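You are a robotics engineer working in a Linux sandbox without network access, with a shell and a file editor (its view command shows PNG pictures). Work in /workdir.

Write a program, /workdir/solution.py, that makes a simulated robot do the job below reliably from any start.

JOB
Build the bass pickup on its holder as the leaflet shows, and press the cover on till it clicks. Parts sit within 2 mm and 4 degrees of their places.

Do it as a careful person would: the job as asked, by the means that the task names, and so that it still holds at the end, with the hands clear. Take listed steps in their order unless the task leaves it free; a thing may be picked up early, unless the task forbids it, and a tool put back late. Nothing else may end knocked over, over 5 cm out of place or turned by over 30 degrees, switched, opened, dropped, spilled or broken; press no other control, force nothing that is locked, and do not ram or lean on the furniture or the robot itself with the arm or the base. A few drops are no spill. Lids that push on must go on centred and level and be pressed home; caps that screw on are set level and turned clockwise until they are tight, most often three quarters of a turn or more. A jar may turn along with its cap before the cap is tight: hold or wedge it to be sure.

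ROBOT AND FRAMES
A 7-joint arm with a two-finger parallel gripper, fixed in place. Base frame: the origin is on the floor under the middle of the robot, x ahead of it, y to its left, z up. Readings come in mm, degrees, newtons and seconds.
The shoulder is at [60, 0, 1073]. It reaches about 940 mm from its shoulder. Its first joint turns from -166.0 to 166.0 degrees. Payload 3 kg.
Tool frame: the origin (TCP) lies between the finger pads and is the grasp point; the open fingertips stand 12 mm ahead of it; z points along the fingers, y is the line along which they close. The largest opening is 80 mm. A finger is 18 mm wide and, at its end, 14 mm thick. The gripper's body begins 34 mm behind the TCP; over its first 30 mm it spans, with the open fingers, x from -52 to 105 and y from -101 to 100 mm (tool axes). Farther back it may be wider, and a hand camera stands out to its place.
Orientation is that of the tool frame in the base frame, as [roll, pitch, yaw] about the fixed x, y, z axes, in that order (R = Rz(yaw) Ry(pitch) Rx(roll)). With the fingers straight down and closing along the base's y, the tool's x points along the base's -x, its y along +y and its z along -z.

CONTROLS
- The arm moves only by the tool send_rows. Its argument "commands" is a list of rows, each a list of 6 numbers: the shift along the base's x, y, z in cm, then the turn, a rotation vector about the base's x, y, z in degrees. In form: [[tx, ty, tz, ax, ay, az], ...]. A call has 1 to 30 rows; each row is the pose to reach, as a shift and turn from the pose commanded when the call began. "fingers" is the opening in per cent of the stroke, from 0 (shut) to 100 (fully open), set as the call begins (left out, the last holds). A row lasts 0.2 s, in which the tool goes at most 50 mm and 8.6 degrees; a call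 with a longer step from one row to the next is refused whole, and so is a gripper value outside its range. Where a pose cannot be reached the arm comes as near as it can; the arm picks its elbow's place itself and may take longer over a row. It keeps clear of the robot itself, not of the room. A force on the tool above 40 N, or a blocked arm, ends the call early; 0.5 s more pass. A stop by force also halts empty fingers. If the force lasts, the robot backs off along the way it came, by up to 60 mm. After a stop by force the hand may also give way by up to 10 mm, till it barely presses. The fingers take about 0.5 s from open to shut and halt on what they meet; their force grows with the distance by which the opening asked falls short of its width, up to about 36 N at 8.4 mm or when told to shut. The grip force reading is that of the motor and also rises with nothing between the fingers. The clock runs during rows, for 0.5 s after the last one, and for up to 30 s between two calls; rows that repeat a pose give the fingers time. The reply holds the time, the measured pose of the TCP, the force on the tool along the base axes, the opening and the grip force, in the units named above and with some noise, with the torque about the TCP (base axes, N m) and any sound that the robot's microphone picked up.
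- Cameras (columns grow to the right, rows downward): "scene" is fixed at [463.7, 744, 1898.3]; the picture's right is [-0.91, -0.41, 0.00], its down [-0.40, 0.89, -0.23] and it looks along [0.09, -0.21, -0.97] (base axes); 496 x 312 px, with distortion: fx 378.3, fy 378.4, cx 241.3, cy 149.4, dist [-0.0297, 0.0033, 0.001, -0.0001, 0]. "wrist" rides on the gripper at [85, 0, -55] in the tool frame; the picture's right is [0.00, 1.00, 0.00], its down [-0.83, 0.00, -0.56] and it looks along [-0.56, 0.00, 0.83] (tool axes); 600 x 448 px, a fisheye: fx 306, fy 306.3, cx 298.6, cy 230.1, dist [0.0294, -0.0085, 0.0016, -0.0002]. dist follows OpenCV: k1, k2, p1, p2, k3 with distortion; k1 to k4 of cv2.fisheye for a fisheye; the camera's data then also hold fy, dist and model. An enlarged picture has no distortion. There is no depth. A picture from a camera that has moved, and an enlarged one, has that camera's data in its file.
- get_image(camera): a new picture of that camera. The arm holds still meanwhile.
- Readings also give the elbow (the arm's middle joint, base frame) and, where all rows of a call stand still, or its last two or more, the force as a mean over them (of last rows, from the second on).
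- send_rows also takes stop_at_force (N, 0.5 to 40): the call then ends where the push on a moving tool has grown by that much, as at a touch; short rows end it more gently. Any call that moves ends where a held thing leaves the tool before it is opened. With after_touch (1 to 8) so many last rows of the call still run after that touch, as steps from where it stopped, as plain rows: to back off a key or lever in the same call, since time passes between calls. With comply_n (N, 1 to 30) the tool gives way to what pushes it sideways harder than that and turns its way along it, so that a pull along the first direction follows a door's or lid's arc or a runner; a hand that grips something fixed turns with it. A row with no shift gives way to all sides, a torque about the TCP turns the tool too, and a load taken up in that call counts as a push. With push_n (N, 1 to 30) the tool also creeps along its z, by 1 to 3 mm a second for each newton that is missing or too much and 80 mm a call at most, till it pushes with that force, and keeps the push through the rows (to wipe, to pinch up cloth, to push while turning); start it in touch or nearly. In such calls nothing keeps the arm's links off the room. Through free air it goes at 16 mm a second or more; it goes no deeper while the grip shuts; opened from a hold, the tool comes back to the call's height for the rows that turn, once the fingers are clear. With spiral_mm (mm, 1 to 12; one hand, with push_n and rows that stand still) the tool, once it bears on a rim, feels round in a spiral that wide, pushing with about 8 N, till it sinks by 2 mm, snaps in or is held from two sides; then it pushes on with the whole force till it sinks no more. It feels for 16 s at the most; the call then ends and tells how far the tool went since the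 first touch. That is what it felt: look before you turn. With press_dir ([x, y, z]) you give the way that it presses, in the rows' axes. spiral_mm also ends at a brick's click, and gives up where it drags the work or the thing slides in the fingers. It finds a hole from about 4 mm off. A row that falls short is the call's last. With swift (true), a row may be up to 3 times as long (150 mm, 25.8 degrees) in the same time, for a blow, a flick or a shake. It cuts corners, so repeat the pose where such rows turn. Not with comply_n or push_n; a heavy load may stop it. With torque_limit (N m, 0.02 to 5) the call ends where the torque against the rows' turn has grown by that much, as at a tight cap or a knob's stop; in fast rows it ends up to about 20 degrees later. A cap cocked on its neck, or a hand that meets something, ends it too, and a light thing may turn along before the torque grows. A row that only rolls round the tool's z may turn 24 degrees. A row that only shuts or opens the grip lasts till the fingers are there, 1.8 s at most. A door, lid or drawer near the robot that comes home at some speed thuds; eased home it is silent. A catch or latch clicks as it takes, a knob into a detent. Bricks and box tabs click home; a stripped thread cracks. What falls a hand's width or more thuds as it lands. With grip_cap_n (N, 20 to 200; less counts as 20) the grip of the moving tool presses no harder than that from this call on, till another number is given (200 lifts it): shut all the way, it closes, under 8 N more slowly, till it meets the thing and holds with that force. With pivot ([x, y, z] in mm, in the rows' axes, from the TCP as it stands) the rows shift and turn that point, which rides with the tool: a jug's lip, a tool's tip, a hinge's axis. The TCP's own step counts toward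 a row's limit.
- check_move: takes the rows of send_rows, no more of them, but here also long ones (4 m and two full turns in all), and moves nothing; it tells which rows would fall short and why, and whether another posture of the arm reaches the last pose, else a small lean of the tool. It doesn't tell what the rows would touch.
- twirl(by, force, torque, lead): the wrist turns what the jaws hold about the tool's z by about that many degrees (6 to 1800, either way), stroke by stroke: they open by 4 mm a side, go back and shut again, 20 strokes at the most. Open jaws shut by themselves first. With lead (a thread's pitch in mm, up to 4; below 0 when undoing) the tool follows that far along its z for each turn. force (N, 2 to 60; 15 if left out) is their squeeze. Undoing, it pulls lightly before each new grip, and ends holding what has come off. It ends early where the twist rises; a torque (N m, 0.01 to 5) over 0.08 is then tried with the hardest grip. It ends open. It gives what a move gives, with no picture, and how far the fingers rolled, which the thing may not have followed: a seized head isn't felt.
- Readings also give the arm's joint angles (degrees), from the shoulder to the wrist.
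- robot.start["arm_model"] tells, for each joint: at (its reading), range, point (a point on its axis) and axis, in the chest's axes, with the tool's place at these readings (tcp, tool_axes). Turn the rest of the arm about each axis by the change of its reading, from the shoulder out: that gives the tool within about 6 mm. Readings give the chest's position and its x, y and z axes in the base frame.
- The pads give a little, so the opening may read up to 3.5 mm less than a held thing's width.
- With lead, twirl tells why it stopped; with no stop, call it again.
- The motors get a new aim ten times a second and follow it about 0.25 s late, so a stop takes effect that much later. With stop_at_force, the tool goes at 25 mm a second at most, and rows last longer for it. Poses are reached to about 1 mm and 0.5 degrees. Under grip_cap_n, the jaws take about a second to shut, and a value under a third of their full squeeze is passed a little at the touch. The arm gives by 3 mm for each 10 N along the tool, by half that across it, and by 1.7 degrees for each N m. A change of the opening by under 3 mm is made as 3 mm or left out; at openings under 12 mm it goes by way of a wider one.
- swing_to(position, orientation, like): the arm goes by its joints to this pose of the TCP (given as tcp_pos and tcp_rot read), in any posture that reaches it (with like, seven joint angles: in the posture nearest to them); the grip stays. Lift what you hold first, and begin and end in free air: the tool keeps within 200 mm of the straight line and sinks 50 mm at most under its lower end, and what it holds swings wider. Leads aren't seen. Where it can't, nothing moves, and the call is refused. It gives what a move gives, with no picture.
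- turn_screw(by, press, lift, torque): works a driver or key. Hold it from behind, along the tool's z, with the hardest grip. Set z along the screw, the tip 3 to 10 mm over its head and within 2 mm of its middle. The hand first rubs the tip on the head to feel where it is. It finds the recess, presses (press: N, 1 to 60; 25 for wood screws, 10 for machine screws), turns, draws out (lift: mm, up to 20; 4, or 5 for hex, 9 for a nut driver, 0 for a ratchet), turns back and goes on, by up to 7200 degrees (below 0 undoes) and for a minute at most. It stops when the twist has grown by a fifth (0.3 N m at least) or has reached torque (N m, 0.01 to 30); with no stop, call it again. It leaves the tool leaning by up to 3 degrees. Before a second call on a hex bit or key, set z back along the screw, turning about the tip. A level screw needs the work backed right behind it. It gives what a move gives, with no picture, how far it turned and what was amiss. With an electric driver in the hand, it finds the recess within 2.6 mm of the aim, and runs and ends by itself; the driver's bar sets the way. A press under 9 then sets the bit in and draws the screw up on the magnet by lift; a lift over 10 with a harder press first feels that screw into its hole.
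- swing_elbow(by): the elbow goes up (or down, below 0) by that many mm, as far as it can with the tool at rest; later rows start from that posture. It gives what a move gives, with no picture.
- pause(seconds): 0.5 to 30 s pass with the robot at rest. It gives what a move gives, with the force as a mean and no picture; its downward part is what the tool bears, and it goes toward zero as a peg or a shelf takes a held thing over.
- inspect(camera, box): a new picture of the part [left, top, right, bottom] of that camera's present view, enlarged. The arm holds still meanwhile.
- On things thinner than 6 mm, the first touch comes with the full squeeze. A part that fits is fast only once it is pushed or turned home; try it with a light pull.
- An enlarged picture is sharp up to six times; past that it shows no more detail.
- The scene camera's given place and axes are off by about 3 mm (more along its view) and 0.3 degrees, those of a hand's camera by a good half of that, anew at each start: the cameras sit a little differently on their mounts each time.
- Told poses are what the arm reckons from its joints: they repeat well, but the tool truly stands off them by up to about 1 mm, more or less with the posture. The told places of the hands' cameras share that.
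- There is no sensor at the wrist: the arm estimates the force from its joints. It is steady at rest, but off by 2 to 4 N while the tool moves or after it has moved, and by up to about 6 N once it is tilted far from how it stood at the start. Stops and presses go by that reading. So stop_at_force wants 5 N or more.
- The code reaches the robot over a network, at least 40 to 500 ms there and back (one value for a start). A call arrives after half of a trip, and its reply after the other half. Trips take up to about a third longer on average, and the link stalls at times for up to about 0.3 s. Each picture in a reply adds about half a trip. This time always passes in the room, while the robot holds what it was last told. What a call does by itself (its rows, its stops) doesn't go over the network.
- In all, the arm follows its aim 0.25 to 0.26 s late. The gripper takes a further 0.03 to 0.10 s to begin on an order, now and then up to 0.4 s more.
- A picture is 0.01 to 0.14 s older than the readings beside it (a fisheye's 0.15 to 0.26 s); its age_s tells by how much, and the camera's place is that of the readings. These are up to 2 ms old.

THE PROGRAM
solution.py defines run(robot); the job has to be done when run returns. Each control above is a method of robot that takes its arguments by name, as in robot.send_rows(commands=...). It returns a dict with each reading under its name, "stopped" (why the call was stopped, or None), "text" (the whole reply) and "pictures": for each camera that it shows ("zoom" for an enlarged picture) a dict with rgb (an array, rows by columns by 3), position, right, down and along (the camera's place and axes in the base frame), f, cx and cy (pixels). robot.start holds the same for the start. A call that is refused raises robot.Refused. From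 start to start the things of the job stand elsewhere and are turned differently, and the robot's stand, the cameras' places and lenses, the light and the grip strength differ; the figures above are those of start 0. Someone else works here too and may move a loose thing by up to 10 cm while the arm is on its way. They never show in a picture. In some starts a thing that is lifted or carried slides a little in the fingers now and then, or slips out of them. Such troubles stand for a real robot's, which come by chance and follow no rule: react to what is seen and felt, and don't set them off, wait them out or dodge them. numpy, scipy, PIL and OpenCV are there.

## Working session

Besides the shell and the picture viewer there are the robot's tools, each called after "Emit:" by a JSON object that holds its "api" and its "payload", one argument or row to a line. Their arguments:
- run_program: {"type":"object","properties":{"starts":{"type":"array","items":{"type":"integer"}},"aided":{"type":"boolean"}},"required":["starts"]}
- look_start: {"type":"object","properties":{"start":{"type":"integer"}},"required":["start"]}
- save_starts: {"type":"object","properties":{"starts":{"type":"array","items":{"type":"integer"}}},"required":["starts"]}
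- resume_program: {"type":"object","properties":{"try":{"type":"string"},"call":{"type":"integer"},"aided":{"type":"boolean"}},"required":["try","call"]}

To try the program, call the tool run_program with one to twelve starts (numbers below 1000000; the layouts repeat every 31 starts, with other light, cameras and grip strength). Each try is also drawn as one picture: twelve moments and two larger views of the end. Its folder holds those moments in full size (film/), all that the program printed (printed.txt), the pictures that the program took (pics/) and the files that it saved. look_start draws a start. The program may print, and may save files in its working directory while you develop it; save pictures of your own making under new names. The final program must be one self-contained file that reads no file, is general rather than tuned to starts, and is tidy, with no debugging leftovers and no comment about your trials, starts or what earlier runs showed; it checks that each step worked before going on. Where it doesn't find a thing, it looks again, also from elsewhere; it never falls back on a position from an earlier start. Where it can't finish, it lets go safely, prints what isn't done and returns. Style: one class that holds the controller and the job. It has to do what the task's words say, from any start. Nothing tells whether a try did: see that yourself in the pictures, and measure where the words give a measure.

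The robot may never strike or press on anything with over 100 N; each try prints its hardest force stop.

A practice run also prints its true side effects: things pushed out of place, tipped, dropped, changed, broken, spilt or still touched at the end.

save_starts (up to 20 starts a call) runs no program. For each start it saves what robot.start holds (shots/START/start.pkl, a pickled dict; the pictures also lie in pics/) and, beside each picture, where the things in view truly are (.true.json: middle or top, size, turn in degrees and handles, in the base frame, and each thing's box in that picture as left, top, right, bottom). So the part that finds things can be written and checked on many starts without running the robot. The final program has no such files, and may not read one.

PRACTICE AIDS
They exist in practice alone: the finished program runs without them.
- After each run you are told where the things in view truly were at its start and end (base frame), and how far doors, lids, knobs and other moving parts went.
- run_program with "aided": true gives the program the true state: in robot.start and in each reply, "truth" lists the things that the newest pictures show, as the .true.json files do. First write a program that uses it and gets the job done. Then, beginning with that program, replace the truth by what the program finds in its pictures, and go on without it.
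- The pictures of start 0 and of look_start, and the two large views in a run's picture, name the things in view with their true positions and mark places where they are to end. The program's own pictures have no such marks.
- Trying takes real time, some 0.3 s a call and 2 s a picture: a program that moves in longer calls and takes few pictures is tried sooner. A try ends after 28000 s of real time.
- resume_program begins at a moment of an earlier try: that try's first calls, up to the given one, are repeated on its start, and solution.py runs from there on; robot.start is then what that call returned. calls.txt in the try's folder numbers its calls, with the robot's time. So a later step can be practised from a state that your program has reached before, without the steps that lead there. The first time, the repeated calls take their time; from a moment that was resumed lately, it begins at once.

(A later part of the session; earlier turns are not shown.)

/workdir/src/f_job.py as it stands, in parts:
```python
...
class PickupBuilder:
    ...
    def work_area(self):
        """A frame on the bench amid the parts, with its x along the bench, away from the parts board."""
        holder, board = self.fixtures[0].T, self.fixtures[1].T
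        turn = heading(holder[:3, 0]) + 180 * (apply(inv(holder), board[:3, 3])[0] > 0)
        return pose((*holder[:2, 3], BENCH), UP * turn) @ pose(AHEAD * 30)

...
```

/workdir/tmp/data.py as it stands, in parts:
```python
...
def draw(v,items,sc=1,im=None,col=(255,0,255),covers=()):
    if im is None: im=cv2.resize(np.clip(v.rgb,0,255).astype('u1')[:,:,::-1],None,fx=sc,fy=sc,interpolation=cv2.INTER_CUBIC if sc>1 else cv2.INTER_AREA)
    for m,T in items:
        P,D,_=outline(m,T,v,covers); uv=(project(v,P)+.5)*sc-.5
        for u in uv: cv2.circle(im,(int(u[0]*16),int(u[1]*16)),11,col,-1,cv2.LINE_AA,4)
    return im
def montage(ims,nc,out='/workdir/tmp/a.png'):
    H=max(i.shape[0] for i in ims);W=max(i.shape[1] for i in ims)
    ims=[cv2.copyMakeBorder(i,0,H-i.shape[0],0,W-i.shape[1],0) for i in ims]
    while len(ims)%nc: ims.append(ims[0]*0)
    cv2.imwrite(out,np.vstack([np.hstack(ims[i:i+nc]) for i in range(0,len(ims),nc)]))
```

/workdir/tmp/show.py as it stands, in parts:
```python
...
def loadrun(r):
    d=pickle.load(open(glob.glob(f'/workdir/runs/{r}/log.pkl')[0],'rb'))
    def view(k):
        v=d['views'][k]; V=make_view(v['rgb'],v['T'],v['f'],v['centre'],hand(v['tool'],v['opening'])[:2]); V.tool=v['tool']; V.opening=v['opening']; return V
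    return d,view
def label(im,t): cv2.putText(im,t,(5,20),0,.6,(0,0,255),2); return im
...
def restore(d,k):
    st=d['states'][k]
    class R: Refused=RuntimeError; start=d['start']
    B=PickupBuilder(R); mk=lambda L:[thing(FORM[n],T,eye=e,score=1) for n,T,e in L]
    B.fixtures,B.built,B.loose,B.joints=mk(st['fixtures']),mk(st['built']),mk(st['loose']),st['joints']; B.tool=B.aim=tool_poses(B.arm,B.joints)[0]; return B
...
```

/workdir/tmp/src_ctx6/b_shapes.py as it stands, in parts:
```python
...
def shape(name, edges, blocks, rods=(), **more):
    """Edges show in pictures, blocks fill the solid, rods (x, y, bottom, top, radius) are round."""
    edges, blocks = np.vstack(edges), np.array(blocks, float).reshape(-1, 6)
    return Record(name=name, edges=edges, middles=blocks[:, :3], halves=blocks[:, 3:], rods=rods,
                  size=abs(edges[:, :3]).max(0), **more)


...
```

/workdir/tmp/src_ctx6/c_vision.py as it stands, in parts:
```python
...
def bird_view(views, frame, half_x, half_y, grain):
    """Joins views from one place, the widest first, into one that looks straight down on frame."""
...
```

Emit:
{"api": "run_program", "payload": {
  "starts": [99,106,121,120,105,113],
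  "aided": true
}}

```text
start 99: the program ran to its end; ended at 636 s after 371 calls; force stops 0; side effects: none; picture: runs/028_start99/film.png
truly, at the start (base frame, mm): pickup baseplate middle [280.0, 672.0, 925.0], turned -83.0 degrees; bar magnet middle [507.0, 542.0, 903.0], turned 144.0 degrees; wound coil middle [618.0, 542.0, 907.0], turned 142.0 degrees; pole piece middle [374.0, 706.0, 909.0], turned -65.0 degrees; pole piece middle [412.0, 687.0, 905.0], turned 1.0 degrees; pole piece middle [261.0, 520.0, 909.0], turned -137.0 degrees; pole piece middle [361.0, 555.0, 909.0], turned -153.0 degrees; pickup cover middle [600.0, 690.0, 912.0], turned 138.0 degrees; leaflet middle [405.0, 358.0, 1033.0], turned 180.0 degrees
truly, at the end (base frame, mm): pickup baseplate middle [415.0, 612.0, 930.0], turned 180.0 degrees; wound coil middle [415.0, 613.0, 937.0], turned 180.0 degrees; pole piece middle [425.0, 613.0, 940.0], turned -80.0 degrees; pole piece middle [406.0, 613.0, 940.0], turned 45.0 degrees; pole piece middle [387.0, 612.0, 940.0], turned -63.0 degrees; pole piece middle [444.0, 612.0, 940.0], turned -77.0 degrees; pickup cover middle [415.0, 612.0, 936.0], turned 180.0 degrees; pickup parts board middle [266.0, 635.0, 908.0], turned -173.0 degrees; leaflet middle [405.0, 358.0, 1033.0], turned 180.0 degrees; blue bar clamp handle middle [409.0, 759.0, 747.0], turned to -0.0 degrees (shut 0.0, open 360.0); blue bar clamp pad middle [505.0, 759.0, 747.0], slid to -0.0 (shut 0.0, open 25.0); blue bar clamp jaw middle [465.0, 759.0, 734.0], slid to 0.0 (shut 0.0, open 420.0); fret spacing card middle [799.0, 601.0, 902.0], turned 118.0 degrees; blue bar clamp middle [590.0, 759.0, 734.0], turned 180.0 degrees;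 grey bar clamp handle middle [389.0, 769.0, 608.0], turned to 0.0 degrees (shut 0.0, open 360.0); grey bar clamp pad middle [485.0, 769.0, 608.0], slid to 0.0 (shut 0.0, open 25.0)
truly, parts that move: blue bar clamp handle turns from 0 (shut) to 360 (open) degrees: -0 at the start, -0 to -0 on the way, -0 at the end; blue bar clamp jaw slides from 0 (shut) to 420 (open) mm: 0 at the start, 0 to 0 on the way, 0 at the end; blue bar clamp pad slides from 0 (shut) to 25 (open) mm: -0 at the start, -0 to -0 on the way, -0 at the end; grey bar clamp handle turns from 0 (shut) to 360 (open) degrees: 0 at the start, 0 to 0 on the way, 0 at the end; grey bar clamp jaw slides from 0 (shut) to 420 (open) mm: 0 at the start, 0 to 0 on the way, 0 at the end; grey bar clamp pad slides from 0 (shut) to 25 (open) mm: 0 at the start, 0 to 0 on the way, 0 at the end; outer handscrew handle turns from 0 (shut) to 360 (open) degrees: -0 at the start, -0 to -0 on the way, -0 at the end; handscrew jaw turns from -12 (shut) to 38 (open) degrees: -0 at the start, -0 to -0 on the way, -0 at the end
126 drag [-88.  -18.7   0. ] p 15 r20 room 23
384 put_down pole piece
453 drag [-45.  -77.9   0. ] p 45 r8 room 12
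517 drag [ -9.4 -89.5   0. ] p 35 r20 room 25
632 The pickup is built, and its cover has clicked home.
636 built 8 real 965s cpu 199s views 77

start 106: the program ran to its end; ended at 489 s after 284 calls; force stops 0; side effects: none; picture: runs/028_start106/film.png
truly, at the start (base frame, mm): 
truly, at the end (base frame, mm): pickup baseplate middle [416.0, 612.0, 930.0], turned 180.0 degrees; bar magnet middle [416.0, 612.0, 927.0], turned 0.0 degrees; wound coil middle [416.0, 612.0, 937.0], turned 0.0 degrees; pole piece middle [444.0, 612.0, 940.0], turned -27.0 degrees; pole piece middle [387.0, 612.0, 940.0], turned 81.0 degrees; pole piece middle [425.0, 612.0, 940.0], turned 177.0 degrees; pole piece middle [406.0, 612.0, 940.0], turned -15.0 degrees; pickup cover middle [416.0, 612.0, 936.0], turned -180.0 degrees; pickup parts board middle [258.0, 619.0, 908.0], turned -174.0 degrees; leaflet middle [407.0, 370.0, 1033.0], turned 179.0 degrees; blue bar clamp handle middle [409.0, 759.0, 747.0], turned to -0.0 degrees (shut 0.0, open 360.0); blue bar clamp pad middle [505.0, 759.0, 747.0], slid to -0.0 (shut 0.0, open 25.0); blue bar clamp jaw middle [465.0, 759.0, 734.0], slid to 0.0 (shut 0.0, open 420.0); fret spacing card middle [799.0, 601.0, 902.0], turned 118.0 degrees; blue bar clamp middle [590.0, 759.0, 734.0], turned 180.0 degrees; grey bar clamp handle middle [389.0, 769.0, 608.0], turned to 0.0 degrees (shut 0.0, open 360.0)
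truly, parts that move: blue bar clamp handle turns from 0 (shut) to 360 (open) degrees: -0 at the start, -0 to -0 on the way, -0 at the end; blue bar clamp jaw slides from 0 (shut) to 420 (open) mm: 0 at the start, 0 to 0 on the way, 0 at the end; blue bar clamp pad slides from 0 (shut) to 25 (open) mm: -0 at the start, -0 to -0 on the way, -0 at the end; grey bar clamp handle turns from 0 (shut) to 360 (open) degrees: 0 at the start, 0 to 0 on the way, 0 at the end; grey bar clamp jaw slides from 0 (shut) to 420 (open) mm: 0 at the start, 0 to 0 on the way, 0 at the end; grey bar clamp pad slides from 0 (shut) to 25 (open) mm: 0 at the start, 0 to 0 on the way, 0 at the end; outer handscrew handle turns from 0 (shut) to 360 (open) degrees: -0 at the start, -0 to -0 on the way, -0 at the end; handscrew jaw turns from -12 (shut) to 38 (open) degrees: -0 at the start, -0 to -0 on the way, -0 at the end
376 drag [-45.  -77.9   0. ] p 45 r8 room 6
486 The pickup is built, and its cover has clicked home.
489 built 8 real 709s cpu 133s views 61

start 121: the program ran to its end; ended at 555 s after 322 calls; force stops 0; side effects: none; picture: runs/028_start121/film.png
truly, at the start (base frame, mm): pickup baseplate middle [440.0, 680.0, 910.0], turned -169.0 degrees; bar magnet middle [375.0, 528.0, 906.0], turned 87.0 degrees; wound coil middle [625.0, 548.0, 907.0], turned -22.0 degrees; pole piece middle [384.0, 584.0, 909.0], turned 143.0 degrees; pole piece middle [313.0, 501.0, 909.0], turned 38.0 degrees; pole piece middle [556.0, 529.0, 909.0], turned -74.0 degrees; pole piece middle [487.0, 473.0, 909.0], turned -20.0 degrees; pickup cover middle [605.0, 704.0, 912.0], turned 38.0 degrees; leaflet middle [455.0, 358.0, 1033.0], turned 180.0 degrees
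truly, at the end (base frame, mm): pickup baseplate middle [466.0, 612.0, 930.0], turned -180.0 degrees; bar magnet middle [466.0, 612.0, 927.0], turned 0.0 degrees; wound coil middle [465.0, 612.0, 937.0], turned 0.0 degrees; pole piece middle [437.0, 612.0, 940.0], turned 141.0 degrees; pole piece middle [456.0, 612.0, 940.0], turned 130.0 degrees; pole piece middle [494.0, 612.0, 940.0], turned -58.0 degrees; pole piece middle [475.0, 612.0, 940.0], turned 44.0 degrees; pickup cover middle [466.0, 612.0, 936.0], turned 0.0 degrees; pickup parts board middle [315.0, 612.0, 908.0], turned 180.0 degrees; leaflet middle [455.0, 358.0, 1033.0], turned 180.0 degrees; blue bar clamp handle middle [459.0, 759.0, 747.0], turned to -0.0 degrees (shut 0.0, open 360.0); blue bar clamp pad middle [555.0, 759.0, 747.0], slid to -0.0 (shut 0.0, open 25.0); blue bar clamp jaw middle [515.0, 759.0, 734.0], slid to 0.0 (shut 0.0, open 420.0); fret spacing card middle [849.0, 601.0, 902.0], turned 118.0 degrees; blue bar clamp middle [640.0, 759.0, 734.0], turned 180.0 degrees; grey bar clamp handle middle [439.0, 769.0, 608.0], turned to 0.0 degrees (shut 0.0, open 360.0)
truly, parts that move: outer handscrew handle turns from 0 (shut) to 360 (open) degrees: -0 at the start, -0 to -0 on the way, -0 at the end; blue bar clamp handle turns from 0 (shut) to 360 (open) degrees: -0 at the start, -0 to -0 on the way, -0 at the end; blue bar clamp pad slides from 0 (shut) to 25 (open) mm: -0 at the start, -0 to -0 on the way, -0 at the end; blue bar clamp jaw slides from 0 (shut) to 420 (open) mm: 0 at the start, 0 to 0 on the way, 0 at the end; grey bar clamp handle turns from 0 (shut) to 360 (open) degrees: 0 at the start, 0 to 0 on the way, 0 at the end; grey bar clamp pad slides from 0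 (shut) to 25 (open) mm: 0 at the start, 0 to 0 on the way, 0 at the end; grey bar clamp jaw slides from 0 (shut) to 420 (open) mm: 0 at the start, 0 to 0 on the way, 0 at the end; handscrew jaw turns from -12 (shut) to 38 (open) degrees: -0 at the start, -0 to -0 on the way, -0 at the end
130 put_down magnet
551 The pickup is built, and its cover has clicked home.
554 built 8 real 773s cpu 117s views 60

start 120: the program ran to its end; ended at 505 s after 259 calls; force stops 0; side effects: none; picture: runs/028_start120/film.png
truly, at the start (base frame, mm): pickup baseplate middle [584.0, 430.0, 908.0], turned 179.0 degrees; bar magnet middle [313.0, 420.0, 906.0], turned -57.0 degrees; wound coil middle [729.0, 490.0, 907.0], turned 102.0 degrees; pole piece middle [399.0, 379.0, 909.0], turned -126.0 degrees; pole piece middle [381.0, 554.0, 918.0], turned 92.0 degrees; pole piece middle [403.0, 597.0, 905.0], turned 117.0 degrees; pickup cover middle [768.0, 596.0, 912.0], turned 145.0 degrees; pickup parts board middle [356.0, 531.0, 908.0], turned -172.0 degrees
truly, at the end (base frame, mm): pickup baseplate middle [529.0, 441.0, 908.0], turned 167.0 degrees; bar magnet middle [313.0, 420.0, 906.0], turned -57.0 degrees; wound coil middle [729.0, 490.0, 907.0], turned 102.0 degrees; pole piece middle [399.0, 379.0, 909.0], turned -126.0 degrees; pole piece middle [381.0, 554.0, 918.0], turned 92.0 degrees; pole piece middle [403.0, 597.0, 905.0], turned 117.0 degrees; pole piece middle [597.0, 531.0, 909.0], turned 143.0 degrees; pickup cover middle [768.0, 596.0, 912.0], turned 145.0 degrees; leaflet middle [505.0, 258.0, 1033.0], turned 180.0 degrees; pickup parts board middle [356.0, 531.0, 908.0], turned -172.0 degrees; blue bar clamp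 pad middle [604.0, 659.0, 747.0], slid to -0.0 (shut 0.0, open 25.0); blue bar clamp handle middle [508.0, 659.0, 747.0], turned to -0.0 degrees (shut 0.0, open 360.0); blue bar clamp jaw middle [565.0, 660.0, 734.0], slid to 0.0 (shut 0.0, open 420.0); fret spacing card middle [898.0, 501.0, 902.0], turned 118.0 degrees; outer handscrew handle middle [895.0, 323.0, 926.0], turned to -0.0 degrees (shut 0.0, open 360.0); blue bar clamp middle [690.0, 660.0, 734.0], turned -180.0 degrees
truly, parts that move: blue bar clamp handle turns from 0 (shut) to 360 (open) degrees: -0 at the start, -0 to -0 on the way, -0 at the end; blue bar clamp pad slides from 0 (shut) to 25 (open) mm: -0 at the start, -0 to -0 on the way, -0 at the end; blue bar clamp jaw slides from 0 (shut) to 420 (open) mm: 0 at the start, 0 to 0 on the way, 0 at the end; outer handscrew handle turns from 0 (shut) to 360 (open) degrees: -0 at the start, -0 to -0 on the way, -0 at the end; grey bar clamp handle turns from 0 (shut) to 360 (open) degrees: 0 at the start, 0 to 0 on the way, 0 at the end; grey bar clamp jaw slides from 0 (shut) to 420 (open) mm: 0 at the start, 0 to 0 on the way, 0 at the end; grey bar clamp pad slides from 0 (shut) to 25 (open) mm: 0 at the start, 0 to 0 on the way, 0 at the end; handscrew jaw turns from -12 (shut) to 38 (open) degrees: -0 at the start, -0 to -0 on the way, -0 at the end
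63 Trying again: the part slipped out of the fingers.
88 Trying again: the baseplate is not where it was.
122 Trying again: the baseplate is not where it was.
153 Trying again: the baseplate is not where it was.
190 Trying again: the baseplate is not where it was.
226 Trying again: the baseplate is not where it was.
256 Trying again: the baseplate cannot be reached.
291 Trying again: the baseplate is not where it was.
336 Trying again: the fingers missed the baseplate.
367 Trying again: the baseplate is not where it was.
402 Trying again: the baseplate is not where it was.
429 Trying again: the baseplate is not where it was.
448 Trying again: the baseplate was not found.
502 Trying again: the fingers missed the baseplate.
502 Giving up: the fingers missed the baseplate. Not done: seat the baseplate, seat the magnet, seat the coil, sea
505 built 0 real 759s cpu 183s views 88

start 105: the program ran to its end; ended at 675 s after 386 calls; force stops 0; side effects: none; picture: runs/028_start105/film.png
truly, at the start (base frame, mm): pickup baseplate middle [309.0, 614.0, 925.0], turned -89.0 degrees; bar magnet middle [549.0, 572.0, 911.0], turned 78.0 degrees; wound coil middle [578.0, 577.0, 907.0], turned -70.0 degrees; pole piece middle [643.0, 479.0, 909.0], turned 84.0 degrees; pole piece middle [510.0, 642.0, 909.0], turned -126.0 degrees; pole piece middle [415.0, 448.0, 909.0], turned 93.0 degrees; pole piece middle [343.0, 437.0, 909.0], turned -8.0 degrees; pickup cover middle [679.0, 557.0, 912.0], turned 128.0 degrees; leaflet middle [455.0, 308.0, 1033.0], turned 180.0 degrees
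truly, at the end (base frame, mm): pickup baseplate middle [465.0, 563.0, 930.0], turned 180.0 degrees; wound coil middle [465.0, 563.0, 937.0], turned 0.0 degrees; pole piece middle [475.0, 563.0, 940.0], turned 100.0 degrees; pole piece middle [493.0, 563.0, 940.0], turned -158.0 degrees; pole piece middle [436.0, 563.0, 940.0], turned 138.0 degrees; pole piece middle [456.0, 563.0, 940.0], turned 50.0 degrees; pickup cover middle [465.0, 563.0, 936.0], turned 180.0 degrees; pickup parts board middle [291.0, 579.0, 908.0], turned -179.0 degrees; leaflet middle [455.0, 308.0, 1033.0], turned 180.0 degrees; blue bar clamp handle middle [458.0, 709.0, 747.0], turned to -0.0 degrees (shut 0.0, open 360.0); blue bar clamp pad middle [554.0, 709.0, 747.0], slid to -0.0 (shut 0.0, open 25.0); blue bar clamp jaw middle [515.0, 710.0, 734.0], slid to 0.0 (shut 0.0, open 420.0); fret spacing card middle [848.0, 551.0, 902.0], turned 118.0 degrees; blue bar clamp middle [640.0, 710.0, 734.0], turned -180.0 degrees; grey bar clamp handle middle [438.0, 719.0, 608.0], turned to 0.0 degrees (shut 0.0, open 360.0); grey bar clamp pad middle [534.0, 719.0, 608.0], slid to 0.0 (shut 0.0, open 25.0)
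truly, parts that move: blue bar clamp handle turns from 0 (shut) to 360 (open) degrees: -0 at the start, -0 to -0 on the way, -0 at the end; blue bar clamp jaw slides from 0 (shut) to 420 (open) mm: 0 at the start, 0 to 0 on the way, 0 at the end; blue bar clamp pad slides from 0 (shut) to 25 (open) mm: -0 at the start, -0 to -0 on the way, -0 at the end; grey bar clamp handle turns from 0 (shut) to 360 (open) degrees: 0 at the start, 0 to 0 on the way, 0 at the end; grey bar clamp jaw slides from 0 (shut) to 420 (open) mm: 0 at the start, 0 to 0 on the way, 0 at the end; grey bar clamp pad slides from 0 (shut) to 25 (open) mm: 0 at the start, 0 to 0 on the way, 0 at the end; outer handscrew handle turns from 0 (shut) to 360 (open) degrees: -0 at the start, -0 to -0 on the way, -0 at the end; handscrew jaw turns from -12 (shut) to 38 (open) degrees: -0 at the start, -0 to -0 on the way, -0 at the end
96 Trying again: the magnet is not where it was.
123 drag [ 27.8 -85.6   0. ] p 15 r20 room 42
202 put_down coil
240 put_down magnet
544 drag [-72.8 -52.9   0. ] p 35 r20 room 29
672 The pickup is built, and its cover has clicked home.
674 built 8 real 982s cpu 191s views 83

start 113: the program ran to its end; ended at 584 s after 316 calls; force stops 0; side effects: none; picture: runs/028_start113/film.png
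truly, at the start (base frame, mm): pickup baseplate middle [569.0, 404.0, 915.0], turned 20.0 degrees; bar magnet middle [334.0, 426.0, 920.0], turned -142.0 degrees; wound coil middle [631.0, 421.0, 907.0], turned -106.0 degrees; pole piece middle [692.0, 498.0, 909.0], turned 132.0 degrees; pole piece middle [462.0, 460.0, 909.0], turned -150.0 degrees; pole piece middle [424.0, 409.0, 909.0], turned -114.0 degrees; pole piece middle [424.0, 443.0, 905.0], turned -92.0 degrees; pickup cover middle [699.0, 567.0, 912.0], turned 19.0 degrees; pickup parts board middle [365.0, 512.0, 908.0], turned 180.0 degrees; leaflet middle [505.0, 258.0, 1033.0], turned 180.0 degrees
truly, at the end (base frame, mm): pickup baseplate middle [515.0, 512.0, 930.0], turned 180.0 degrees; wound coil middle [516.0, 512.0, 937.0], turned 180.0 degrees; pole piece middle [526.0, 512.0, 940.0], turned 116.0 degrees; pole piece middle [545.0, 512.0, 940.0], turned -76.0 degrees; pole piece middle [488.0, 512.0, 940.0], turned -70.0 degrees; pole piece middle [507.0, 512.0, 940.0], turned -11.0 degrees; pickup cover middle [515.0, 512.0, 936.0], turned 0.0 degrees; pickup parts board middle [365.0, 512.0, 908.0], turned -180.0 degrees; leaflet middle [505.0, 258.0, 1033.0], turned 180.0 degrees; blue bar clamp handle middle [508.0, 659.0, 747.0], turned to -0.0 degrees (shut 0.0, open 360.0); blue bar clamp pad middle [604.0, 659.0, 747.0], slid to -0.0 (shut 0.0, open 25.0); blue bar clamp jaw middle [565.0, 660.0, 734.0], slid to 0.0 (shut 0.0, open 420.0); fret spacing card middle [898.0, 501.0, 902.0], turned 118.0 degrees; blue bar clamp middle [690.0, 660.0, 734.0], turned -180.0 degrees; grey bar clamp handle middle [488.0, 669.0, 608.0], turned to 0.0 degrees (shut 0.0, open 360.0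); outer handscrew handle middle [895.0, 323.0, 926.0], turned to -0.0 degrees (shut 0.0, open 360.0)
truly, parts that move: blue bar clamp handle turns from 0 (shut) to 360 (open) degrees: -0 at the start, -0 to -0 on the way, -0 at the end; blue bar clamp pad slides from 0 (shut) to 25 (open) mm: -0 at the start, -0 to -0 on the way, -0 at the end; blue bar clamp jaw slides from 0 (shut) to 420 (open) mm: 0 at the start, 0 to 0 on the way, 0 at the end; outer handscrew handle turns from 0 (shut) to 360 (open) degrees: -0 at the start, -0 to -0 on the way, -0 at the end; grey bar clamp handle turns from 0 (shut) to 360 (open) degrees: 0 at the start, 0 to 0 on the way, 0 at the end; grey bar clamp jaw slides from 0 (shut) to 420 (open) mm: 0 at the start, 0 to 0 on the way, 0 at the end; handscrew jaw turns from -12 (shut) to 38 (open) degrees: -0 at the start, -0 to -0 on the way, -0 at the end
442 put_down pole piece
581 The pickup is built, and its cover has clicked home.
584 built 8 real 821s cpu 125s views 61
```

```bash
cd /workdir; grep -vE "swing|sent|lined|advance" runs/028_start120/log.txt | cut -c1-200 | sed 's/survey \(v[0-9]*\).*\(base\[[^ ]* [^ ]* [^ ]* [^ ]* [^ ]*\).*/survey \1 \2/' | head -48; cd tmp; python - <<'E'
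from show import *
d,view=loadrun('028_start106'); last=None
for v in d['views']:
    for t in v['truth'] or []:
        if t['name']=='leaflet' and t.get('centre')!=last: last=t.get('centre'); print(round(v['time']),last,end=';')
E
```

```text
12 fixtures ['[516.7 513.3 900.1 h0.1 t0.0]', '[358.1 530.5 899.9 h-171.9 t0.0]', '[507.7 358.8 900.1 h179.8 t60.0]'] [ 83.3  -2.3 -55.9]
26 survey v3 cove[769.5 597.8 900.0 h144.9 t0.0]0.34 pole[381.7 555.4 909.0 h0.0 t0.0]0.37 pole[400.2 380.5 900.0 h-0.0 t0.0]0.34 pole[395.8 592.7 904.7 h23.5 t90.0]0.15 pole[597.7 532.6 900.0 h0.0 t0
26 plan st1 baseplate ('[561.5 432.6 916.0 h-0.7 t170.0]', 'w', 16.9, 'p', 10, 1.8, 26.9)
41  fit#0 rest base v[7, 8] 0.68 [584.5 429.9 899.8 h-0.6 t2.5] d [ 2.6 -0.3 -0.3 -1.4 -1.9  0.1] E [ 0.1  0.5 -0.1]
41 plan st2 baseplate ('[606.2 430.3 915.6 h-0.2 t170.0]', 'w', 16.9, 'p', 10, 1.6, 26.9)
54   feel left 0.2 F [1.1 0.2 2.9]
56  fit#1 rest base v[8, 9] 0.46 [584.1 429.9 900.0 h-0.6 t1.6] d [-0.4  0.1  0.3  0.9 -0.7 -0. ] E [0.  0.2 0.1]
59   feel left 0.0 F [0.9 0.6 2.3]
62 TOOK baseplate w 15.8
62   stop [539.6 484.8 966.9] F [ 1.5  2.5 -0.1] w 0.0 ing left the tool
63 !! Trying again: the part slipped out of the fingers.
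74 survey v10 cove[770.2 598.5 900.1 h144.9 t0.1]0.30 pole[399.7 381.3 900.0 h-0.0 t0.0]0.33 pole[381.8 556.0 909.0 h-0.0 t0.0]0.20 pole[598.0 533.3 900.0 h-0.0 t0.0]0.10 pole[477.5 461.1 900.0 h-0.0 
74 plan st4 baseplate ('[449.4 673.6 916.0 h0.1 t170.0]', 'w', 16.9, 'p', 10, 1.9, 26.9)
88  fit#2 rest base v[14, 15] 0.30 [489.3 672.5 899.3 h0.1 t0.0] d [17.9 -1.2 -0.8  0.  -0.  -0.1] E [-38.8 231.7  -0.6]
88 !! Trying again: the baseplate is not where it was.
106 survey v16 cove[768.5 598.1 900.0 h144.8 t0.0]0.32 pole[380.7 556.2 909.0 h0.0 t0.0]0.35 pole[399.2 381.1 900.0 h-0.0 t0.0]0.34 pole[596.9 533.0 900.0 h-0.0 t0.0]0.18 pole[394.9 593.7 904.7 h23.8 
106 plan st6 baseplate None
122  fit#3 rest base v[20, 21] 0.29 [819.2 676.3 905.1 h0.2 t0.0] d [3.2 1.3 5.1 0.  0.  0.2] E [290.  235.4   5.2]
122 !! Trying again: the baseplate is not where it was.
136 survey v22 cove[768.7 598.0 900.1 h144.9 t0.1]0.33 pole[381.5 555.6 909.0 h0.0 t0.0]0.38 pole[400.1 381.2 900.0 h0.0 t0.0]0.28 pole[597.4 533.0 900.0 h0.0 t0.0]0.23 pole[582.1 438.5 900.0 h-0.0 t0
136 plan st8 baseplate ('[729.6 464.3 935.7 h13.4 t152.0]', 'w', 3, 'p', 28, 2.2, 13)
153  fit#4 rest base v[26, 27] 0.20 [737.8 488.3 923.9 h102.3 t0.0] d [ 12.1 -17.5   9.9  -0.    0.   -1.1] E [214.1  -1.6  24. ]
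153 !! Trying again: the baseplate is not where it was.
173 survey v28 cove[768.5 598.0 900.0 h144.9 t0.1]0.30 pole[380.7 555.6 909.0 h0.0 t0.0]0.34 pole[399.2 380.4 900.0 h-0.0 t0.0]0.21 pole[394.2 594.3 904.7 h25.3 t90.0]0.15 pole[596.9 532.6 900.0 h-0.0
173 plan st10 baseplate ('[547.6 674.2 916.9 h0.2 t160.0]', 'w', 16.9, 'p', 20, 2.4, 26.9)
190  fit#5 rest base v[32, 33] 0.27 [567.7 678.9 896.6 h0.1 t0.0] d [ 1.1  4.5 -3.4  0.  -0.  -0.1] E [118.1 210.1  -3.3]
190 !! Trying again: the baseplate is not where it was.
210 survey v34 cove[768.0 598.1 900.0 h144.9 t0.1]0.34 pole[380.6 555.7 909.0 h0.0 t0.0]0.36 pole[399.1 380.8 900.0 h-0.0 t0.0]0.33 pole[596.6 532.8 900.0 h0.0 t0.0]0.21 pole[393.9 594.4 904.7 h25.6 t
210 plan st12 baseplate ('[519.6 673.4 915.9 h0.1 t170.0]', 'w', 16.9, 'p', 10, 2.3, 26.9)
226  fit#6 rest base v[38, 39] 0.30 [544.2 678.7 897.5 h0.1 t0.0] d [ 2.6  5.3 -2.5  0.  -0.  -0. ] E [ 14.5 237.8  -2.4]
226 !! Trying again: the baseplate is not where it was.
242 survey v40 cove[769.2 599.0 900.0 h144.9 t0.1]0.31 pole[399.6 381.2 900.0 h0.0 t0.0]0.35 pole[597.4 533.5 900.0 h-0.0 t0.0]0.13 pole[394.6 594.9 904.7 h-155.9 t90.0]0.07 pole[381.3 555.9 909.0 h0.
242 plan st14 baseplate None
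256  fit#7 rest base v[44, 45] 0.34 [782.5 678.0 903.5 h-0.1 t20.0] d [20.8 11.1  3.4 19.   6.4  0. ] E [158.9 306.4   3.1]
256 plan st15 baseplate None
256 !! Trying again: the baseplate cannot be reached.
275 survey v46 cove[768.2 598.8 900.0 h144.9 t0.0]0.34 pole[380.4 556.3 909.0 h0.0 t0.0]0.35 pole[399.2 381.3 900.0 h-0.0 t0.0]0.29 pole[393.8 595.1 904.7 h25.5 t90.0]0.15 pole[596.7 533.4 900.0 h-0.0
275 plan st17 baseplate ('[565.8 675.4 917.3 h-179.9 t153.0]', 'w', 16.9, 'p', -27, 2.9, 26.9)
291  fit#8 rest base v[50, 51] 0.30 [629.1 678.7 902.7 h0.0 t0.0] d [ 40.8 -11.4   2.7   0.   -0.   -0.1] E [175.5 188.9   2.8]
291 !! Trying again: the baseplate is not where it was.
307 survey v52 cove[768.5 597.7 900.1 h144.9 t0.1]0.34 pole[381.5 555.2 909.0 h0.0 t0.0]0.37 pole[400.0 380.7 900.0 h-0.0 t0.0]0.31 pole[597.3 532.6 900.0 h0.0 t0.0]0.23 pole[395.7 592.2 904.7 h13.5 t
307 plan st19 baseplate ('[550.5 438.1 919.0 h-12.9 t170.0]', 'w', 16.9, 'p', 10, 1.7, 26.9)
319  fit#9 rest base v[56, 57] 0.34 [528.7 443.9 912.0 h167.0 t21.6] d [ -0.8   0.8   9.  -21.6   0.4  -0. ] E [-0.8  5.7 11.5]
319 plan st20 baseplate ('[551.3 444.2 925.4 h-13.0 t158.4]', 'w', 16.9, 'p', 0, 3.9, 21.9)
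330   feel left 0.3 F [0.4 3.  0.9]
331  fit#10 rest base v[57, 58] 0.38 [529.3 444.0 913.1 h-12.9 t24.8] d [ 0.5  0.2  1.1 -3.2 -0.6  0.1] E [-0.4  6.4 12.5]
331   stop [552.2 444.7 928.4] F [-0.7  3.  -0.5] w 22.0 row 1: the force on the tool changed by as much as was asked
334   feel left 1.9 F [-0.7  3.  -0.5]
111 [407.0, 370.0, 1033.0];
```

```bash
cd /workdir/tmp; python - <<'E'
from show import *
d,view=loadrun('028_start106'); print(d['states'][0]['fixtures'][2][1][:3,3])
d,view=loadrun('028_start120'); B=restore(d,3)
b=bird_view([view(10+j) for j in range(4)],B.work_area(),330,180,.5)
a=draw(b,[],0.75)
montage([a],1,'/workdir/tmp/b.png')
montage([label(draw(view(k),[],.55),str(k)) for k in (56,57,58)],3)
a=cv2.imread('a.png'); b=cv2.imread('b.png'); W=max(a.shape[1],b.shape[1])
cv2.imwrite('a.png',np.vstack([cv2.copyMakeBorder(x,0,0,0,W-x.shape[1],0) for x in (b,a)]))
E
```

```text
[408.03945037 467.89037704 900.03529226]
```

View /workdir/tmp/a.png

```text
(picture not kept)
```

```bash
cd /workdir; cat src/c_vision.py
```

```text
# ---------------------------------------------------------------- vision

def make_view(rgb, T, f, centre, covers=()):
    """A pinhole picture; covers are things that hid parts of it."""
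    opponent = np.float32([[0.33, 1.1, 0.55], [0.34, -1.1, 0.55], [0.33, 0, -1.1]])
    image = cv2.GaussianBlur(np.float32(rgb) @ opponent, (0, 0), 0.7)
    return Record(rgb=rgb, image=image, T=T, f=f, centre=np.array(centre), covers=list(covers))


def camera_pose(picture):
    axes = np.transpose([picture["right"], picture["down"], picture["along"]])
    return pose(picture["position"], Rotation.from_matrix(axes).as_rotvec(degrees=True))


def project(view, points):
    local = (points - view.T[:3, 3]) @ view.T[:3, :3]
    return local[..., :2] / np.maximum(local[..., 2:], 1) * view.f + view.centre


def sample(image, pixels):
    return cv2.remap(image, np.float32(pixels), None, cv2.INTER_LINEAR, borderMode=cv2.BORDER_REPLICATE)


def inside(view, pixels, margin):
    return ((pixels > margin) & (pixels < np.array(view.rgb.shape[1::-1]) - 1 - margin)).all(-1)


def hidden(points, eye, form, shrink):
    """Which points the shape's blocks hide from the eye, all in the shape's frame."""
    rays = (eye - points + 1e-9)[:, None]
    mid = (form.middles - points[:, None]) / rays
    half = np.maximum(form.halves - shrink, 0) / abs(rays)
    enter, leave = (mid - half).max(2), (mid + half).min(2)
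    return ((enter < leave) & (leave > 0) & (enter < 1)).any(1)


def unhidden(view, points, covers=()):
    seen = inside(view, project(view, points), 4)
    for cover in [*view.covers, *covers]:
        back = inv(cover.T)
        seen[seen] = ~hidden(apply(back, points[seen]), apply(back, view.T[:3, 3]), cover.shape, -0.5)
    return seen


def edges_facing(form, T, eye):
    """Places and directions of the edge points that the shape at T shows to the eye."""
    eye, edges = apply(inv(T), eye), [form.edges]
    for x, y, bottom, top, radius in form.rods:
        front = unit((eye - (x, y, 0)) * (1, 1, 0))
        for side in np.outer(SIDES, np.cross(UP, front) * radius):
            edges.append(line(side + (x, y, bottom), side + (x, y, top), front, front, 1.2))
    places, along, normal, other = np.hsplit(np.vstack(edges), 4)
    rays = unit(eye - places)
    facing = np.sort([(normal * rays).sum(1), (other * rays).sum(1)], 0)
    blunt = abs((normal * other).sum(1) - 0.8) < 0.15
    shown = np.where(blunt, facing[0] * facing[1] < 0, facing[1] > 0.08)
    shown &= (abs((along * rays).sum(1)) < 0.97) & ~hidden(places + rays * 0.3, eye, form, 0.35)
    return apply(T, places[shown]), along[shown] @ T[:3, :3].T


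def outline(form, T, view, covers=()):
    """Places and directions of the edge points that show in the view, and how many face it."""
    places, along = edges_facing(form, T, view.T[:3, 3])
    seen = unhidden(view, places, covers)
    return places[seen], along[seen], len(places)


def edges_near(view, places, along, reach):
    """For each edge point: the direction across it, offsets of picture edges, their strength, px/mm."""
    pixels = project(view, places)
    tangent = unit(project(view, places + along * 0.1) - pixels)
    across = unit(np.cross(along, places - view.T[:3, 3]))
    normal = tangent[:, ::-1] * (1, -1)
    scale = ((project(view, places + across * 0.1) - pixels) * normal).sum(1) * 10
    normal, scale = normal * np.sign(scale)[:, None], abs(scale)
    span = max(reach * np.median(scale), 2)
    step = max(0.5, span / 12)
    steps = np.arange(-np.ceil(span / step) - 2, np.ceil(span / step) + 3) * step
    taps = np.arange(-2, 3) * np.clip(np.median(scale) * 0.3, 0.7, 2)
    probes = pixels[:, None] + normal[:, None] * steps[:, None]
    profile = np.mean([sample(view.image, probes + tangent[:, None] * tap) for tap in taps], 0)
    slope = norm(profile[:, 2:] - profile[:, :-2], axis=2) / (2 * step)
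    before, peak, after = slope[:, :-2], slope[:, 1:-1], slope[:, 2:]
    shift = np.clip(0.5 * (before - after) / np.minimum(before - 2 * peak + after, -1e-6), -0.5, 0.5)
    strength = np.where((peak >= before) & (peak > after), peak ** 2 / (peak ** 2 + 9), 0)
    return across, (steps[2:-2] + step * shift) / scale[:, None], strength, scale


def fit(form, T, views, reaches, spread, covers=(), expected=None, frame=np.eye(4)):
    """Fits the shape's edges to the views. Returns the pose and the share of edges that agree.

    reaches: how far from the edges each round searches; spread: how far the pose may
    lie from the expected one, as shifts and turns along the frame's axes.
    """
    expected = T if expected is None else expected
    axes = np.kron(np.eye(2), frame[:3, :3]) / spread
    stiffness = axes @ axes.T
    for reach in reaches:
        found, facing = [], 0
        for view in views:
            places, along, count = outline(form, T, view, covers)
            facing += count
            if len(places) > 5:
                across, offsets, strength, scale = edges_near(view, places, along, reach)
                levers = np.c_[across, np.radians(np.cross(places - T[:3, 3], across))]
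                found.append((levers, offsets, strength, scale))
        if not found:
            return T, 0.0
        step, pull = np.zeros(6), stiffness @ step_between(T, expected)
        for softness in (0.6, 0.45, 0.3, 0.25):
            matrix, vector, agreement = stiffness, pull, []
            for levers, offsets, strength, scale in found:
                width = np.maximum(reach * softness, 0.6 / scale)
                weights = strength / (1 + ((offsets - (levers @ step)[:, None]) / width[:, None]) ** 2) ** 2
                best = np.arange(len(weights)), weights.argmax(1)
                agreement.append(weights[best])
                weighted = levers.T * (0.1 * weights[best] / width ** 2)
                matrix, vector = matrix + weighted @ levers, vector + weighted @ offsets[best]
            step = np.linalg.solve(matrix, vector)
        T = nudged(T, step)
    agreement = np.concatenate(agreement)
    return T, float(agreement.sum() / max(len(agreement), 0.3 * facing))


def bird_view(views, frame, half_x, half_y, grain):
    """Joins views from one place, the widest first, into one that looks straight down on frame."""
    xs, ys = np.arange(-half_x, half_x, grain), np.arange(half_y, -half_y, -grain)
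    ground = apply(frame, np.dstack([*np.meshgrid(xs, ys), np.zeros((len(ys), len(xs)))]))
    picture = None
    for view in views:
        pixels = project(view, ground)
        tile = sample(np.float32(view.rgb), pixels)
        border = np.minimum(pixels, np.array(view.rgb.shape[1::-1]) - 1 - pixels).min(2)
        if picture is None:
            picture = tile
        elif (border > 0).any():
            gain = np.median(((picture[..., 2] + 1) / (tile[..., 2] + 1))[border > 0])
            blend = np.float32(np.clip(border / 12, 0, 1))[..., None]
            picture += blend * (tile * gain - picture)
    eye = apply(inv(frame), views[0].T[:3, 3])
    centre = (eye[0] + half_x) / grain, (half_y - eye[1]) / grain
    return make_view(picture, frame @ pose(eye, (180, 0, 0)), eye[2] / grain, centre, views[0].covers)


def edge_field(view, blur):
    """Edge density, whatever the contrast, as cosine and sine of twice the edges' angle."""
    dx, dy = (cv2.Sobel(view.image, -1, *order, scale=1 / 8) for order in ((1, 0), (0, 1)))
    xx, yy, xy = (dx * dx).sum(2), (dy * dy).sum(2), (dx * dy).sum(2)
    level = cv2.GaussianBlur(xx + yy, (0, 0), 2) + 6
    field = np.dstack([yy - xx, -2 * xy]) / level[..., None]
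    return cv2.GaussianBlur(field, (0, 0), blur) * blur / 2


def propose(form, stance, view, grain, turns, count):
    """Where in a bird view the shape, posed as stance over the bench, matches best."""
    height = view.T[2, 3] - BENCH
    stride = grain * view.f / height
    field = edge_field(view, 0.8 * stride)
    rows, columns = (np.array(field.shape[:2]) / stride).astype(int)
    places, along = edges_facing(form, stance, UP * 1e4)
    places, along = (a[::max(1, len(a) // 80)] for a in (places, along))
    pad = int(norm(places[:, :2], axis=1).max() / grain) + 2
    grid = np.dstack(np.meshgrid(np.arange(-pad, columns + pad), np.arange(-pad, rows + pad))) * stride
    levels, bins = np.round(places[:, 2] / 2) * 2, np.radians(np.arange(16) * 22.5)
    layers = {}
    for z in set(levels):
        pixels = view.centre + (grid - view.centre) * height / (height - z)
        layer = cv2.remap(field, np.float32(pixels), None, cv2.INTER_LINEAR)
        layers[z] = [np.clip(layer @ np.float32([np.cos(a), np.sin(a)]), -0.2, 0.6) for a in bins]
    best, best_turn = np.full((rows, columns), -1e3, np.float32), np.zeros((rows, columns))
    for turn in turns:
        to_picture = view.T[:3, :2].T @ pose(turn=UP * turn)[:3, :3]
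        shifts = np.round(places[:, :2] @ to_picture[:, :2].T / grain).astype(int) + pad
        kinds = np.round(heading(to_picture @ along.T) / 11.25).astype(int) % 16
        score = np.zeros_like(best)
        for (u, v), kind, z in zip(shifts, kinds, levels):
            score += layers[z][kind][v:v + rows, u:u + columns]
        best_turn[score > best] = turn
        best = np.maximum(best, score)
    found = []
    for _ in range(count):
        v, u = np.unravel_index(best.argmax(), best.shape)
        place = apply(view.T, np.r_[(np.array([u, v]) * stride - view.centre) / view.f, 1] * height)
        found.append((pose(place, UP * best_turn[v, u]) @ stance, best[v, u] / len(places)))
        cv2.circle(best, (int(u), int(v)), max(4, pad // 4), -1e3, -1)
    return found


def match(form, poses, view, blur):
    """How well the edges of a flat shape match the view at each of many poses."""
    field, scores = edge_field(view, blur), []
    for some in np.array_split(np.float32(poses), len(poses) // 2000 + 1):
        turned = some[:, :3, :3].transpose(0, 2, 1)
        places = form.edges[:, :3] @ turned + some[:, None, :3, 3]
        pixels = project(view, places)
        x, y = unit(project(view, places + form.edges[:, 3:6] @ turned) - pixels).transpose(2, 0, 1)
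        c, s = sample(field, pixels).transpose(2, 0, 1)
        agreement = np.clip(c * (x * x - y * y) + s * 2 * x * y, -0.2, 0.6)
        scores.append((agreement * inside(view, pixels, 2)).mean(1))
    return np.concatenate(scores)


def tones(view):
    """Maps from 0 to 1 of how much greyer and how much darker than the bench each pixel is."""
    colour = np.log(cv2.GaussianBlur(np.float32(view.rgb), (0, 0), 1.2) + 8)
    bright = colour[::4, ::4][colour[::4, ::4].mean(2) > np.median(colour[::4, ::4].mean(2))]
    colour -= np.median(bright, 0)
    grey = np.clip((colour[..., 2] - colour[..., 0]) / 0.14, 0, 1)
    return grey, np.clip((-colour.mean(2) - 0.4) / 0.3, 0, 1)


def pixel_hull(view, points):
    return cv2.convexHull(np.int32(project(view, points)))


def contrast(form, T, view, tone):
    """How much more of the tone lies just within the shape's outline than round it."""
    places, along = edges_facing(form, T, T[:3, 3] + UP * 1e4)
    out = unit(np.cross(UP, along))
    out *= np.sign(((places - middle(form, T)) * out).sum(1))[:, None]
    within, around = sample(tone, project(view, np.array([places - 2.5 * out, places + 6 * out])))
    return within.mean() - around.mean()
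```

```bash
cd /workdir; for f in runs/*/log.txt; do n=$(grep -c TOOK $f); s=$(grep -E "slipped|left the tool" $f | head -3 | cut -c1-70 | tr '\n' '|'); [ $n -gt 0 ] && echo -n "$(basename $(dirname $f)):$n "; if [ -n "$s" ]; then echo; echo "   $s"; grep -E "TOOK|slipped" $f | grep -B1 slipped | grep TOOK | tr '\n' '|'; echo; fi; done; echo; grep -l -i "slip" runs/*/printed.txt; grep -h "fit.* held" runs/0[12]*/log.txt | python -c "
import sys,re,numpy as np
for l in sys.stdin:
    d=np.array(re.search(r' d \[([^\]]*)\]',l)[1].split(),float)
    if np.abs(d[:3]).max()>1.6 or np.abs(d[3:]).max()>4: print(l[:120].strip())
" | head -20
```

```text
017_start11:7 017_start17:11 017_start21:8 017_start3:8 019_start65:8 019_start68:8 019_start70:10 019_start73:7 019_start81:9 019_start89:10 020_start100:8 020_start104:18 020_start105:8 020_start106:8 020_start113:6 020_start120:13 
   261   stop [585.1 466.4 960.1] F [-1.2  1.4  0.7] w 0.0 ing left the t|264 !! Trying again: the part slipped out of the fingers.|
261 TOOK coil w 24.2|
020_start121:9 020_start93:8 020_start99:9 024_start104:8 024_start105:2 024_start106:7 024_start113:6 024_start121:1 024_start99:8 028_start105:10 028_start106:8 028_start113:9 028_start120:1 
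   62   stop [539.6 484.8 966.9] F [ 1.5  2.5 -0.1] w 0.0 ing left the to|63 !! Trying again: the part slipped out of the fingers.|
62 TOOK baseplate w 15.8|
028_start121:9 028_start99:9 
runs/020_start120/printed.txt
runs/028_start120/printed.txt
91  fit#11 held magn v[15] 0.68 [515.3 510.4 929.1 h-179.5 t2.1] d [-1.2 -0.  -2.1  0.1  2.   0.2] 0s
256  fit#37 held pole v[34] 0.78 [522.0 483.4 964.0 h0.2 t0.2] d [-2.2  0.2 -1.  -0.1 -0.3 -0. ] 0s
335  fit#48 held pole v[43] 0.35 [411.5 486.3 950.0 h-45.4 t7.3] d [ 2.5  0.1  2.5 -0.  -7.4 -0.1] 0s
345  fit#50 held pole v[44] 0.20 [407.4 490.4 945.4 h-45.3 t7.7] d [-3.4  0.  -1.7  0.   7.9  0.1] 0s
352  fit#52 held pole v[45] 0.23 [411.4 486.4 948.8 h-44.9 t0.9] d [ 2.7  0.1  1.8  0.  -0.6 -0. ] 0s
374  fit#56 held pole v[47] 0.30 [406.4 492.0 946.2 h-45.3 t7.8] d [-4.8  0.  -0.7 -0.  -7.5 -0. ] 0s
390  fit#58 held pole v[48] 0.54 [380.7 375.3 940.5 h89.9 t0.7] d [-3.8 -0.3 -1.7  0.1  6.9  0. ] 0s
253  fit#44 held pole v[39] 0.53 [495.1 491.7 961.2 h179.9 t0.4] d [ 0.3 -0.4 -2.4  0.1 -0.5  0. ] 0s
161  fit#25 held pole v[25] 0.43 [441.3 460.6 950.0 h-0.1 t6.9] d [ 3.5  0.1  2.1 -0.  -6.7  0. ] 0s
178  fit#27 held pole v[26] 0.39 [441.7 460.1 949.5 h0.0 t1.1] d [ 3.7  0.   1.8  0.  -1.  -0. ] 0s
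195  fit#29 held pole v[27] 0.24 [435.8 459.0 941.8 h0.1 t8.7] d [-2.3  0.1 -5.5 -0.   8.7  0. ] 0s
224  fit#33 held pole v[29] 0.36 [440.3 460.5 948.2 h-0.0 t0.5] d [ 3.   0.1  1.6  0.   0.4 -0. ] 0s
233  fit#35 held pole v[30] 0.25 [440.9 459.9 946.4 h-0.0 t6.9] d [ 3.8  0.2 -1.5  0.  -7.1  0. ] 0s
253  fit#37 held pole v[31] 0.49 [437.7 356.7 945.0 h-45.1 t7.3] d [-4.8  0.  -0.9 -0.   0.2 -0. ] 0s
327  fit#49 held pole v[40] 0.31 [499.2 460.1 950.0 h0.1 t7.1] d [ 3.8  0.2  2.  -0.  -7.1  0. ] 0s
366  fit#56 held pole v[45] 0.31 [459.0 460.3 944.6 h-0.4 t7.8] d [ 1.4 -0.2 -3.5  0.  -8.1  0. ] 0s
407  fit#63 held pole v[50] 0.41 [479.8 459.6 950.3 h-0.1 t6.8] d [ 3.1  0.   2.   0.  -7.1  0. ] 0s
417  fit#65 held pole v[51] 0.28 [475.8 458.7 948.4 h-0.0 t7.5] d [-0.6  0.   0.3 -0.   7.3 -0. ] 0s
428  fit#67 held pole v[52] 0.37 [472.9 459.1 946.7 h0.1 t7.4] d [-4.   0.1 -1.1 -0.  -7.5  0. ] 0s
438  fit#69 held pole v[53] 0.45 [475.8 459.6 945.9 h0.5 t8.0] d [-0.7  0.  -2.5 -0.  -7.9 -0. ] 0s
```

```bash
cd /workdir; awk '$1>=78 && $1<=245' runs/028_start105/log.txt | grep -vE "swing|sent|lined|feel" | cut -c1-150
```

```text
89  fit#6 rest base v[12] 0.60 [465.5 562.1 921.8 h-179.9 t0.0] d [-0.4  0.1  0.6  0.1  0.1  0.1] E [-0.5 -0.1 -0.1]
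89 SITS baseplate True
89 -- advance 1
89 plan st3 magnet ('[545.5 571.7 936.1 h-104.6 t170.0]', 'w', 12.5, 'p', -10, 1.6, 22.5)
96  fit#7 rest magn v[13, 14] 0.43 [527.0 562.8 918.4 h90.1 t0.0] d [ 13.9 -15.6  -3.6  -0.   -0.   14.7] E [ 14.5 -18.9  10.4]
96 !! Trying again: the magnet is not where it was.
111 survey v15 cove[678.4 556.6 900.0 h127.6 t0.1]0.35 pole[415.1 448.1 900.0 h-0.0 t0.0]0.36 pole[509.9 641.7 900.0 h-0.0 t0.0]0.35 pole[343.3 437.1 
111 -- advance 1
111 plan st5 magnet ('[545.6 570.3 937.6 h75.3 t137.0]', 'w', 12.5, 'p', 43, 1.7, 22.5)
123  fit#8 rest magn v[19, 20] 0.53 [548.7 572.6 908.1 h77.7 t14.7] d [  1.3  -2.4 -13.9  -8.8 -11.8   1.5] E [-0.1  0.9  0. ]
123 plan st6 magnet None
123 !! drag [ 27.8 -85.6   0. ] p 15 r20 room 42
156 survey v21 cove[678.8 556.6 900.0 h127.7 t0.0]0.35 pole[510.2 641.5 900.0 h0.0 t0.0]0.38 pole[415.5 448.0 900.0 h-0.0 t0.0]0.35 pole[643.2 478.8 9
156 -- advance 1
156 plan st8 magnet None
170  fit#9 rest magn v[25, 26] 0.85 [544.9 569.2 899.4 h86.9 t0.0] d [ 0.9  0.1 -0.6 -0.   0.   0.5] E [ 0.2  0.1 -0.6]
170 plan st9 magnet None
170 plan st10 coil ('[586.8 552.8 915.1 h108.8 t160.0]', 'w', 25, 'p', 20, 2.1, 35)
183  fit#10 rest coil v[27, 28] 0.60 [578.0 577.1 898.8 h109.7 t0.0] d [ 0.4  0.5 -1.2 -0.   0.   1. ] E [ 0.1 -0.  -1.4]
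183 plan st11 coil ('[586.6 553.2 913.9 h109.7 t160.0]', 'w', 25, 'p', 20, 2.5, 35)
196  fit#11 rest coil v[28, 29] 0.68 [578.0 576.9 899.8 h109.7 t0.1] d [-0.1  0.1  1.  -0.  -0.1 -0. ] E [-0.1  0.  -0.4]
202 TOOK coil w 24.5
202 !! put_down coil
205  fit#12 held coil v[30] 0.56 [394.9 661.6 940.0 h119.6 t0.5] d [-1.6 -0.1 -0.2  0.1  0.4 -0.5] E [-0.3  0.2 -1.2]
213 -- advance 1
213 plan st12 magnet ('[548.9 569.0 912.2 h176.9 t180.0]', 'w', 64, 'p', 0, 2.4, 74)
221  fit#13 rest magn v[31, 32] 0.87 [544.9 569.3 900.1 h86.9 t0.0] d [ 0.1 -0.   0.7 -0.   0.   0. ] E [ 0.3 -0.   0.1]
221 plan st13 magnet ('[548.9 569.1 912.9 h176.9 t180.0]', 'w', 64, 'p', 0, 2.3, 74)
234  fit#14 rest magn v[32, 33] 0.78 [544.8 569.4 899.6 h87.1 t2.1] d [ 0.1 -0.1 -0.5 -1.  -1.9  0.2] E [ 0.1 -0.3 -0.4]
240 TOOK magnet w 62.9
240 !! put_down magnet
```

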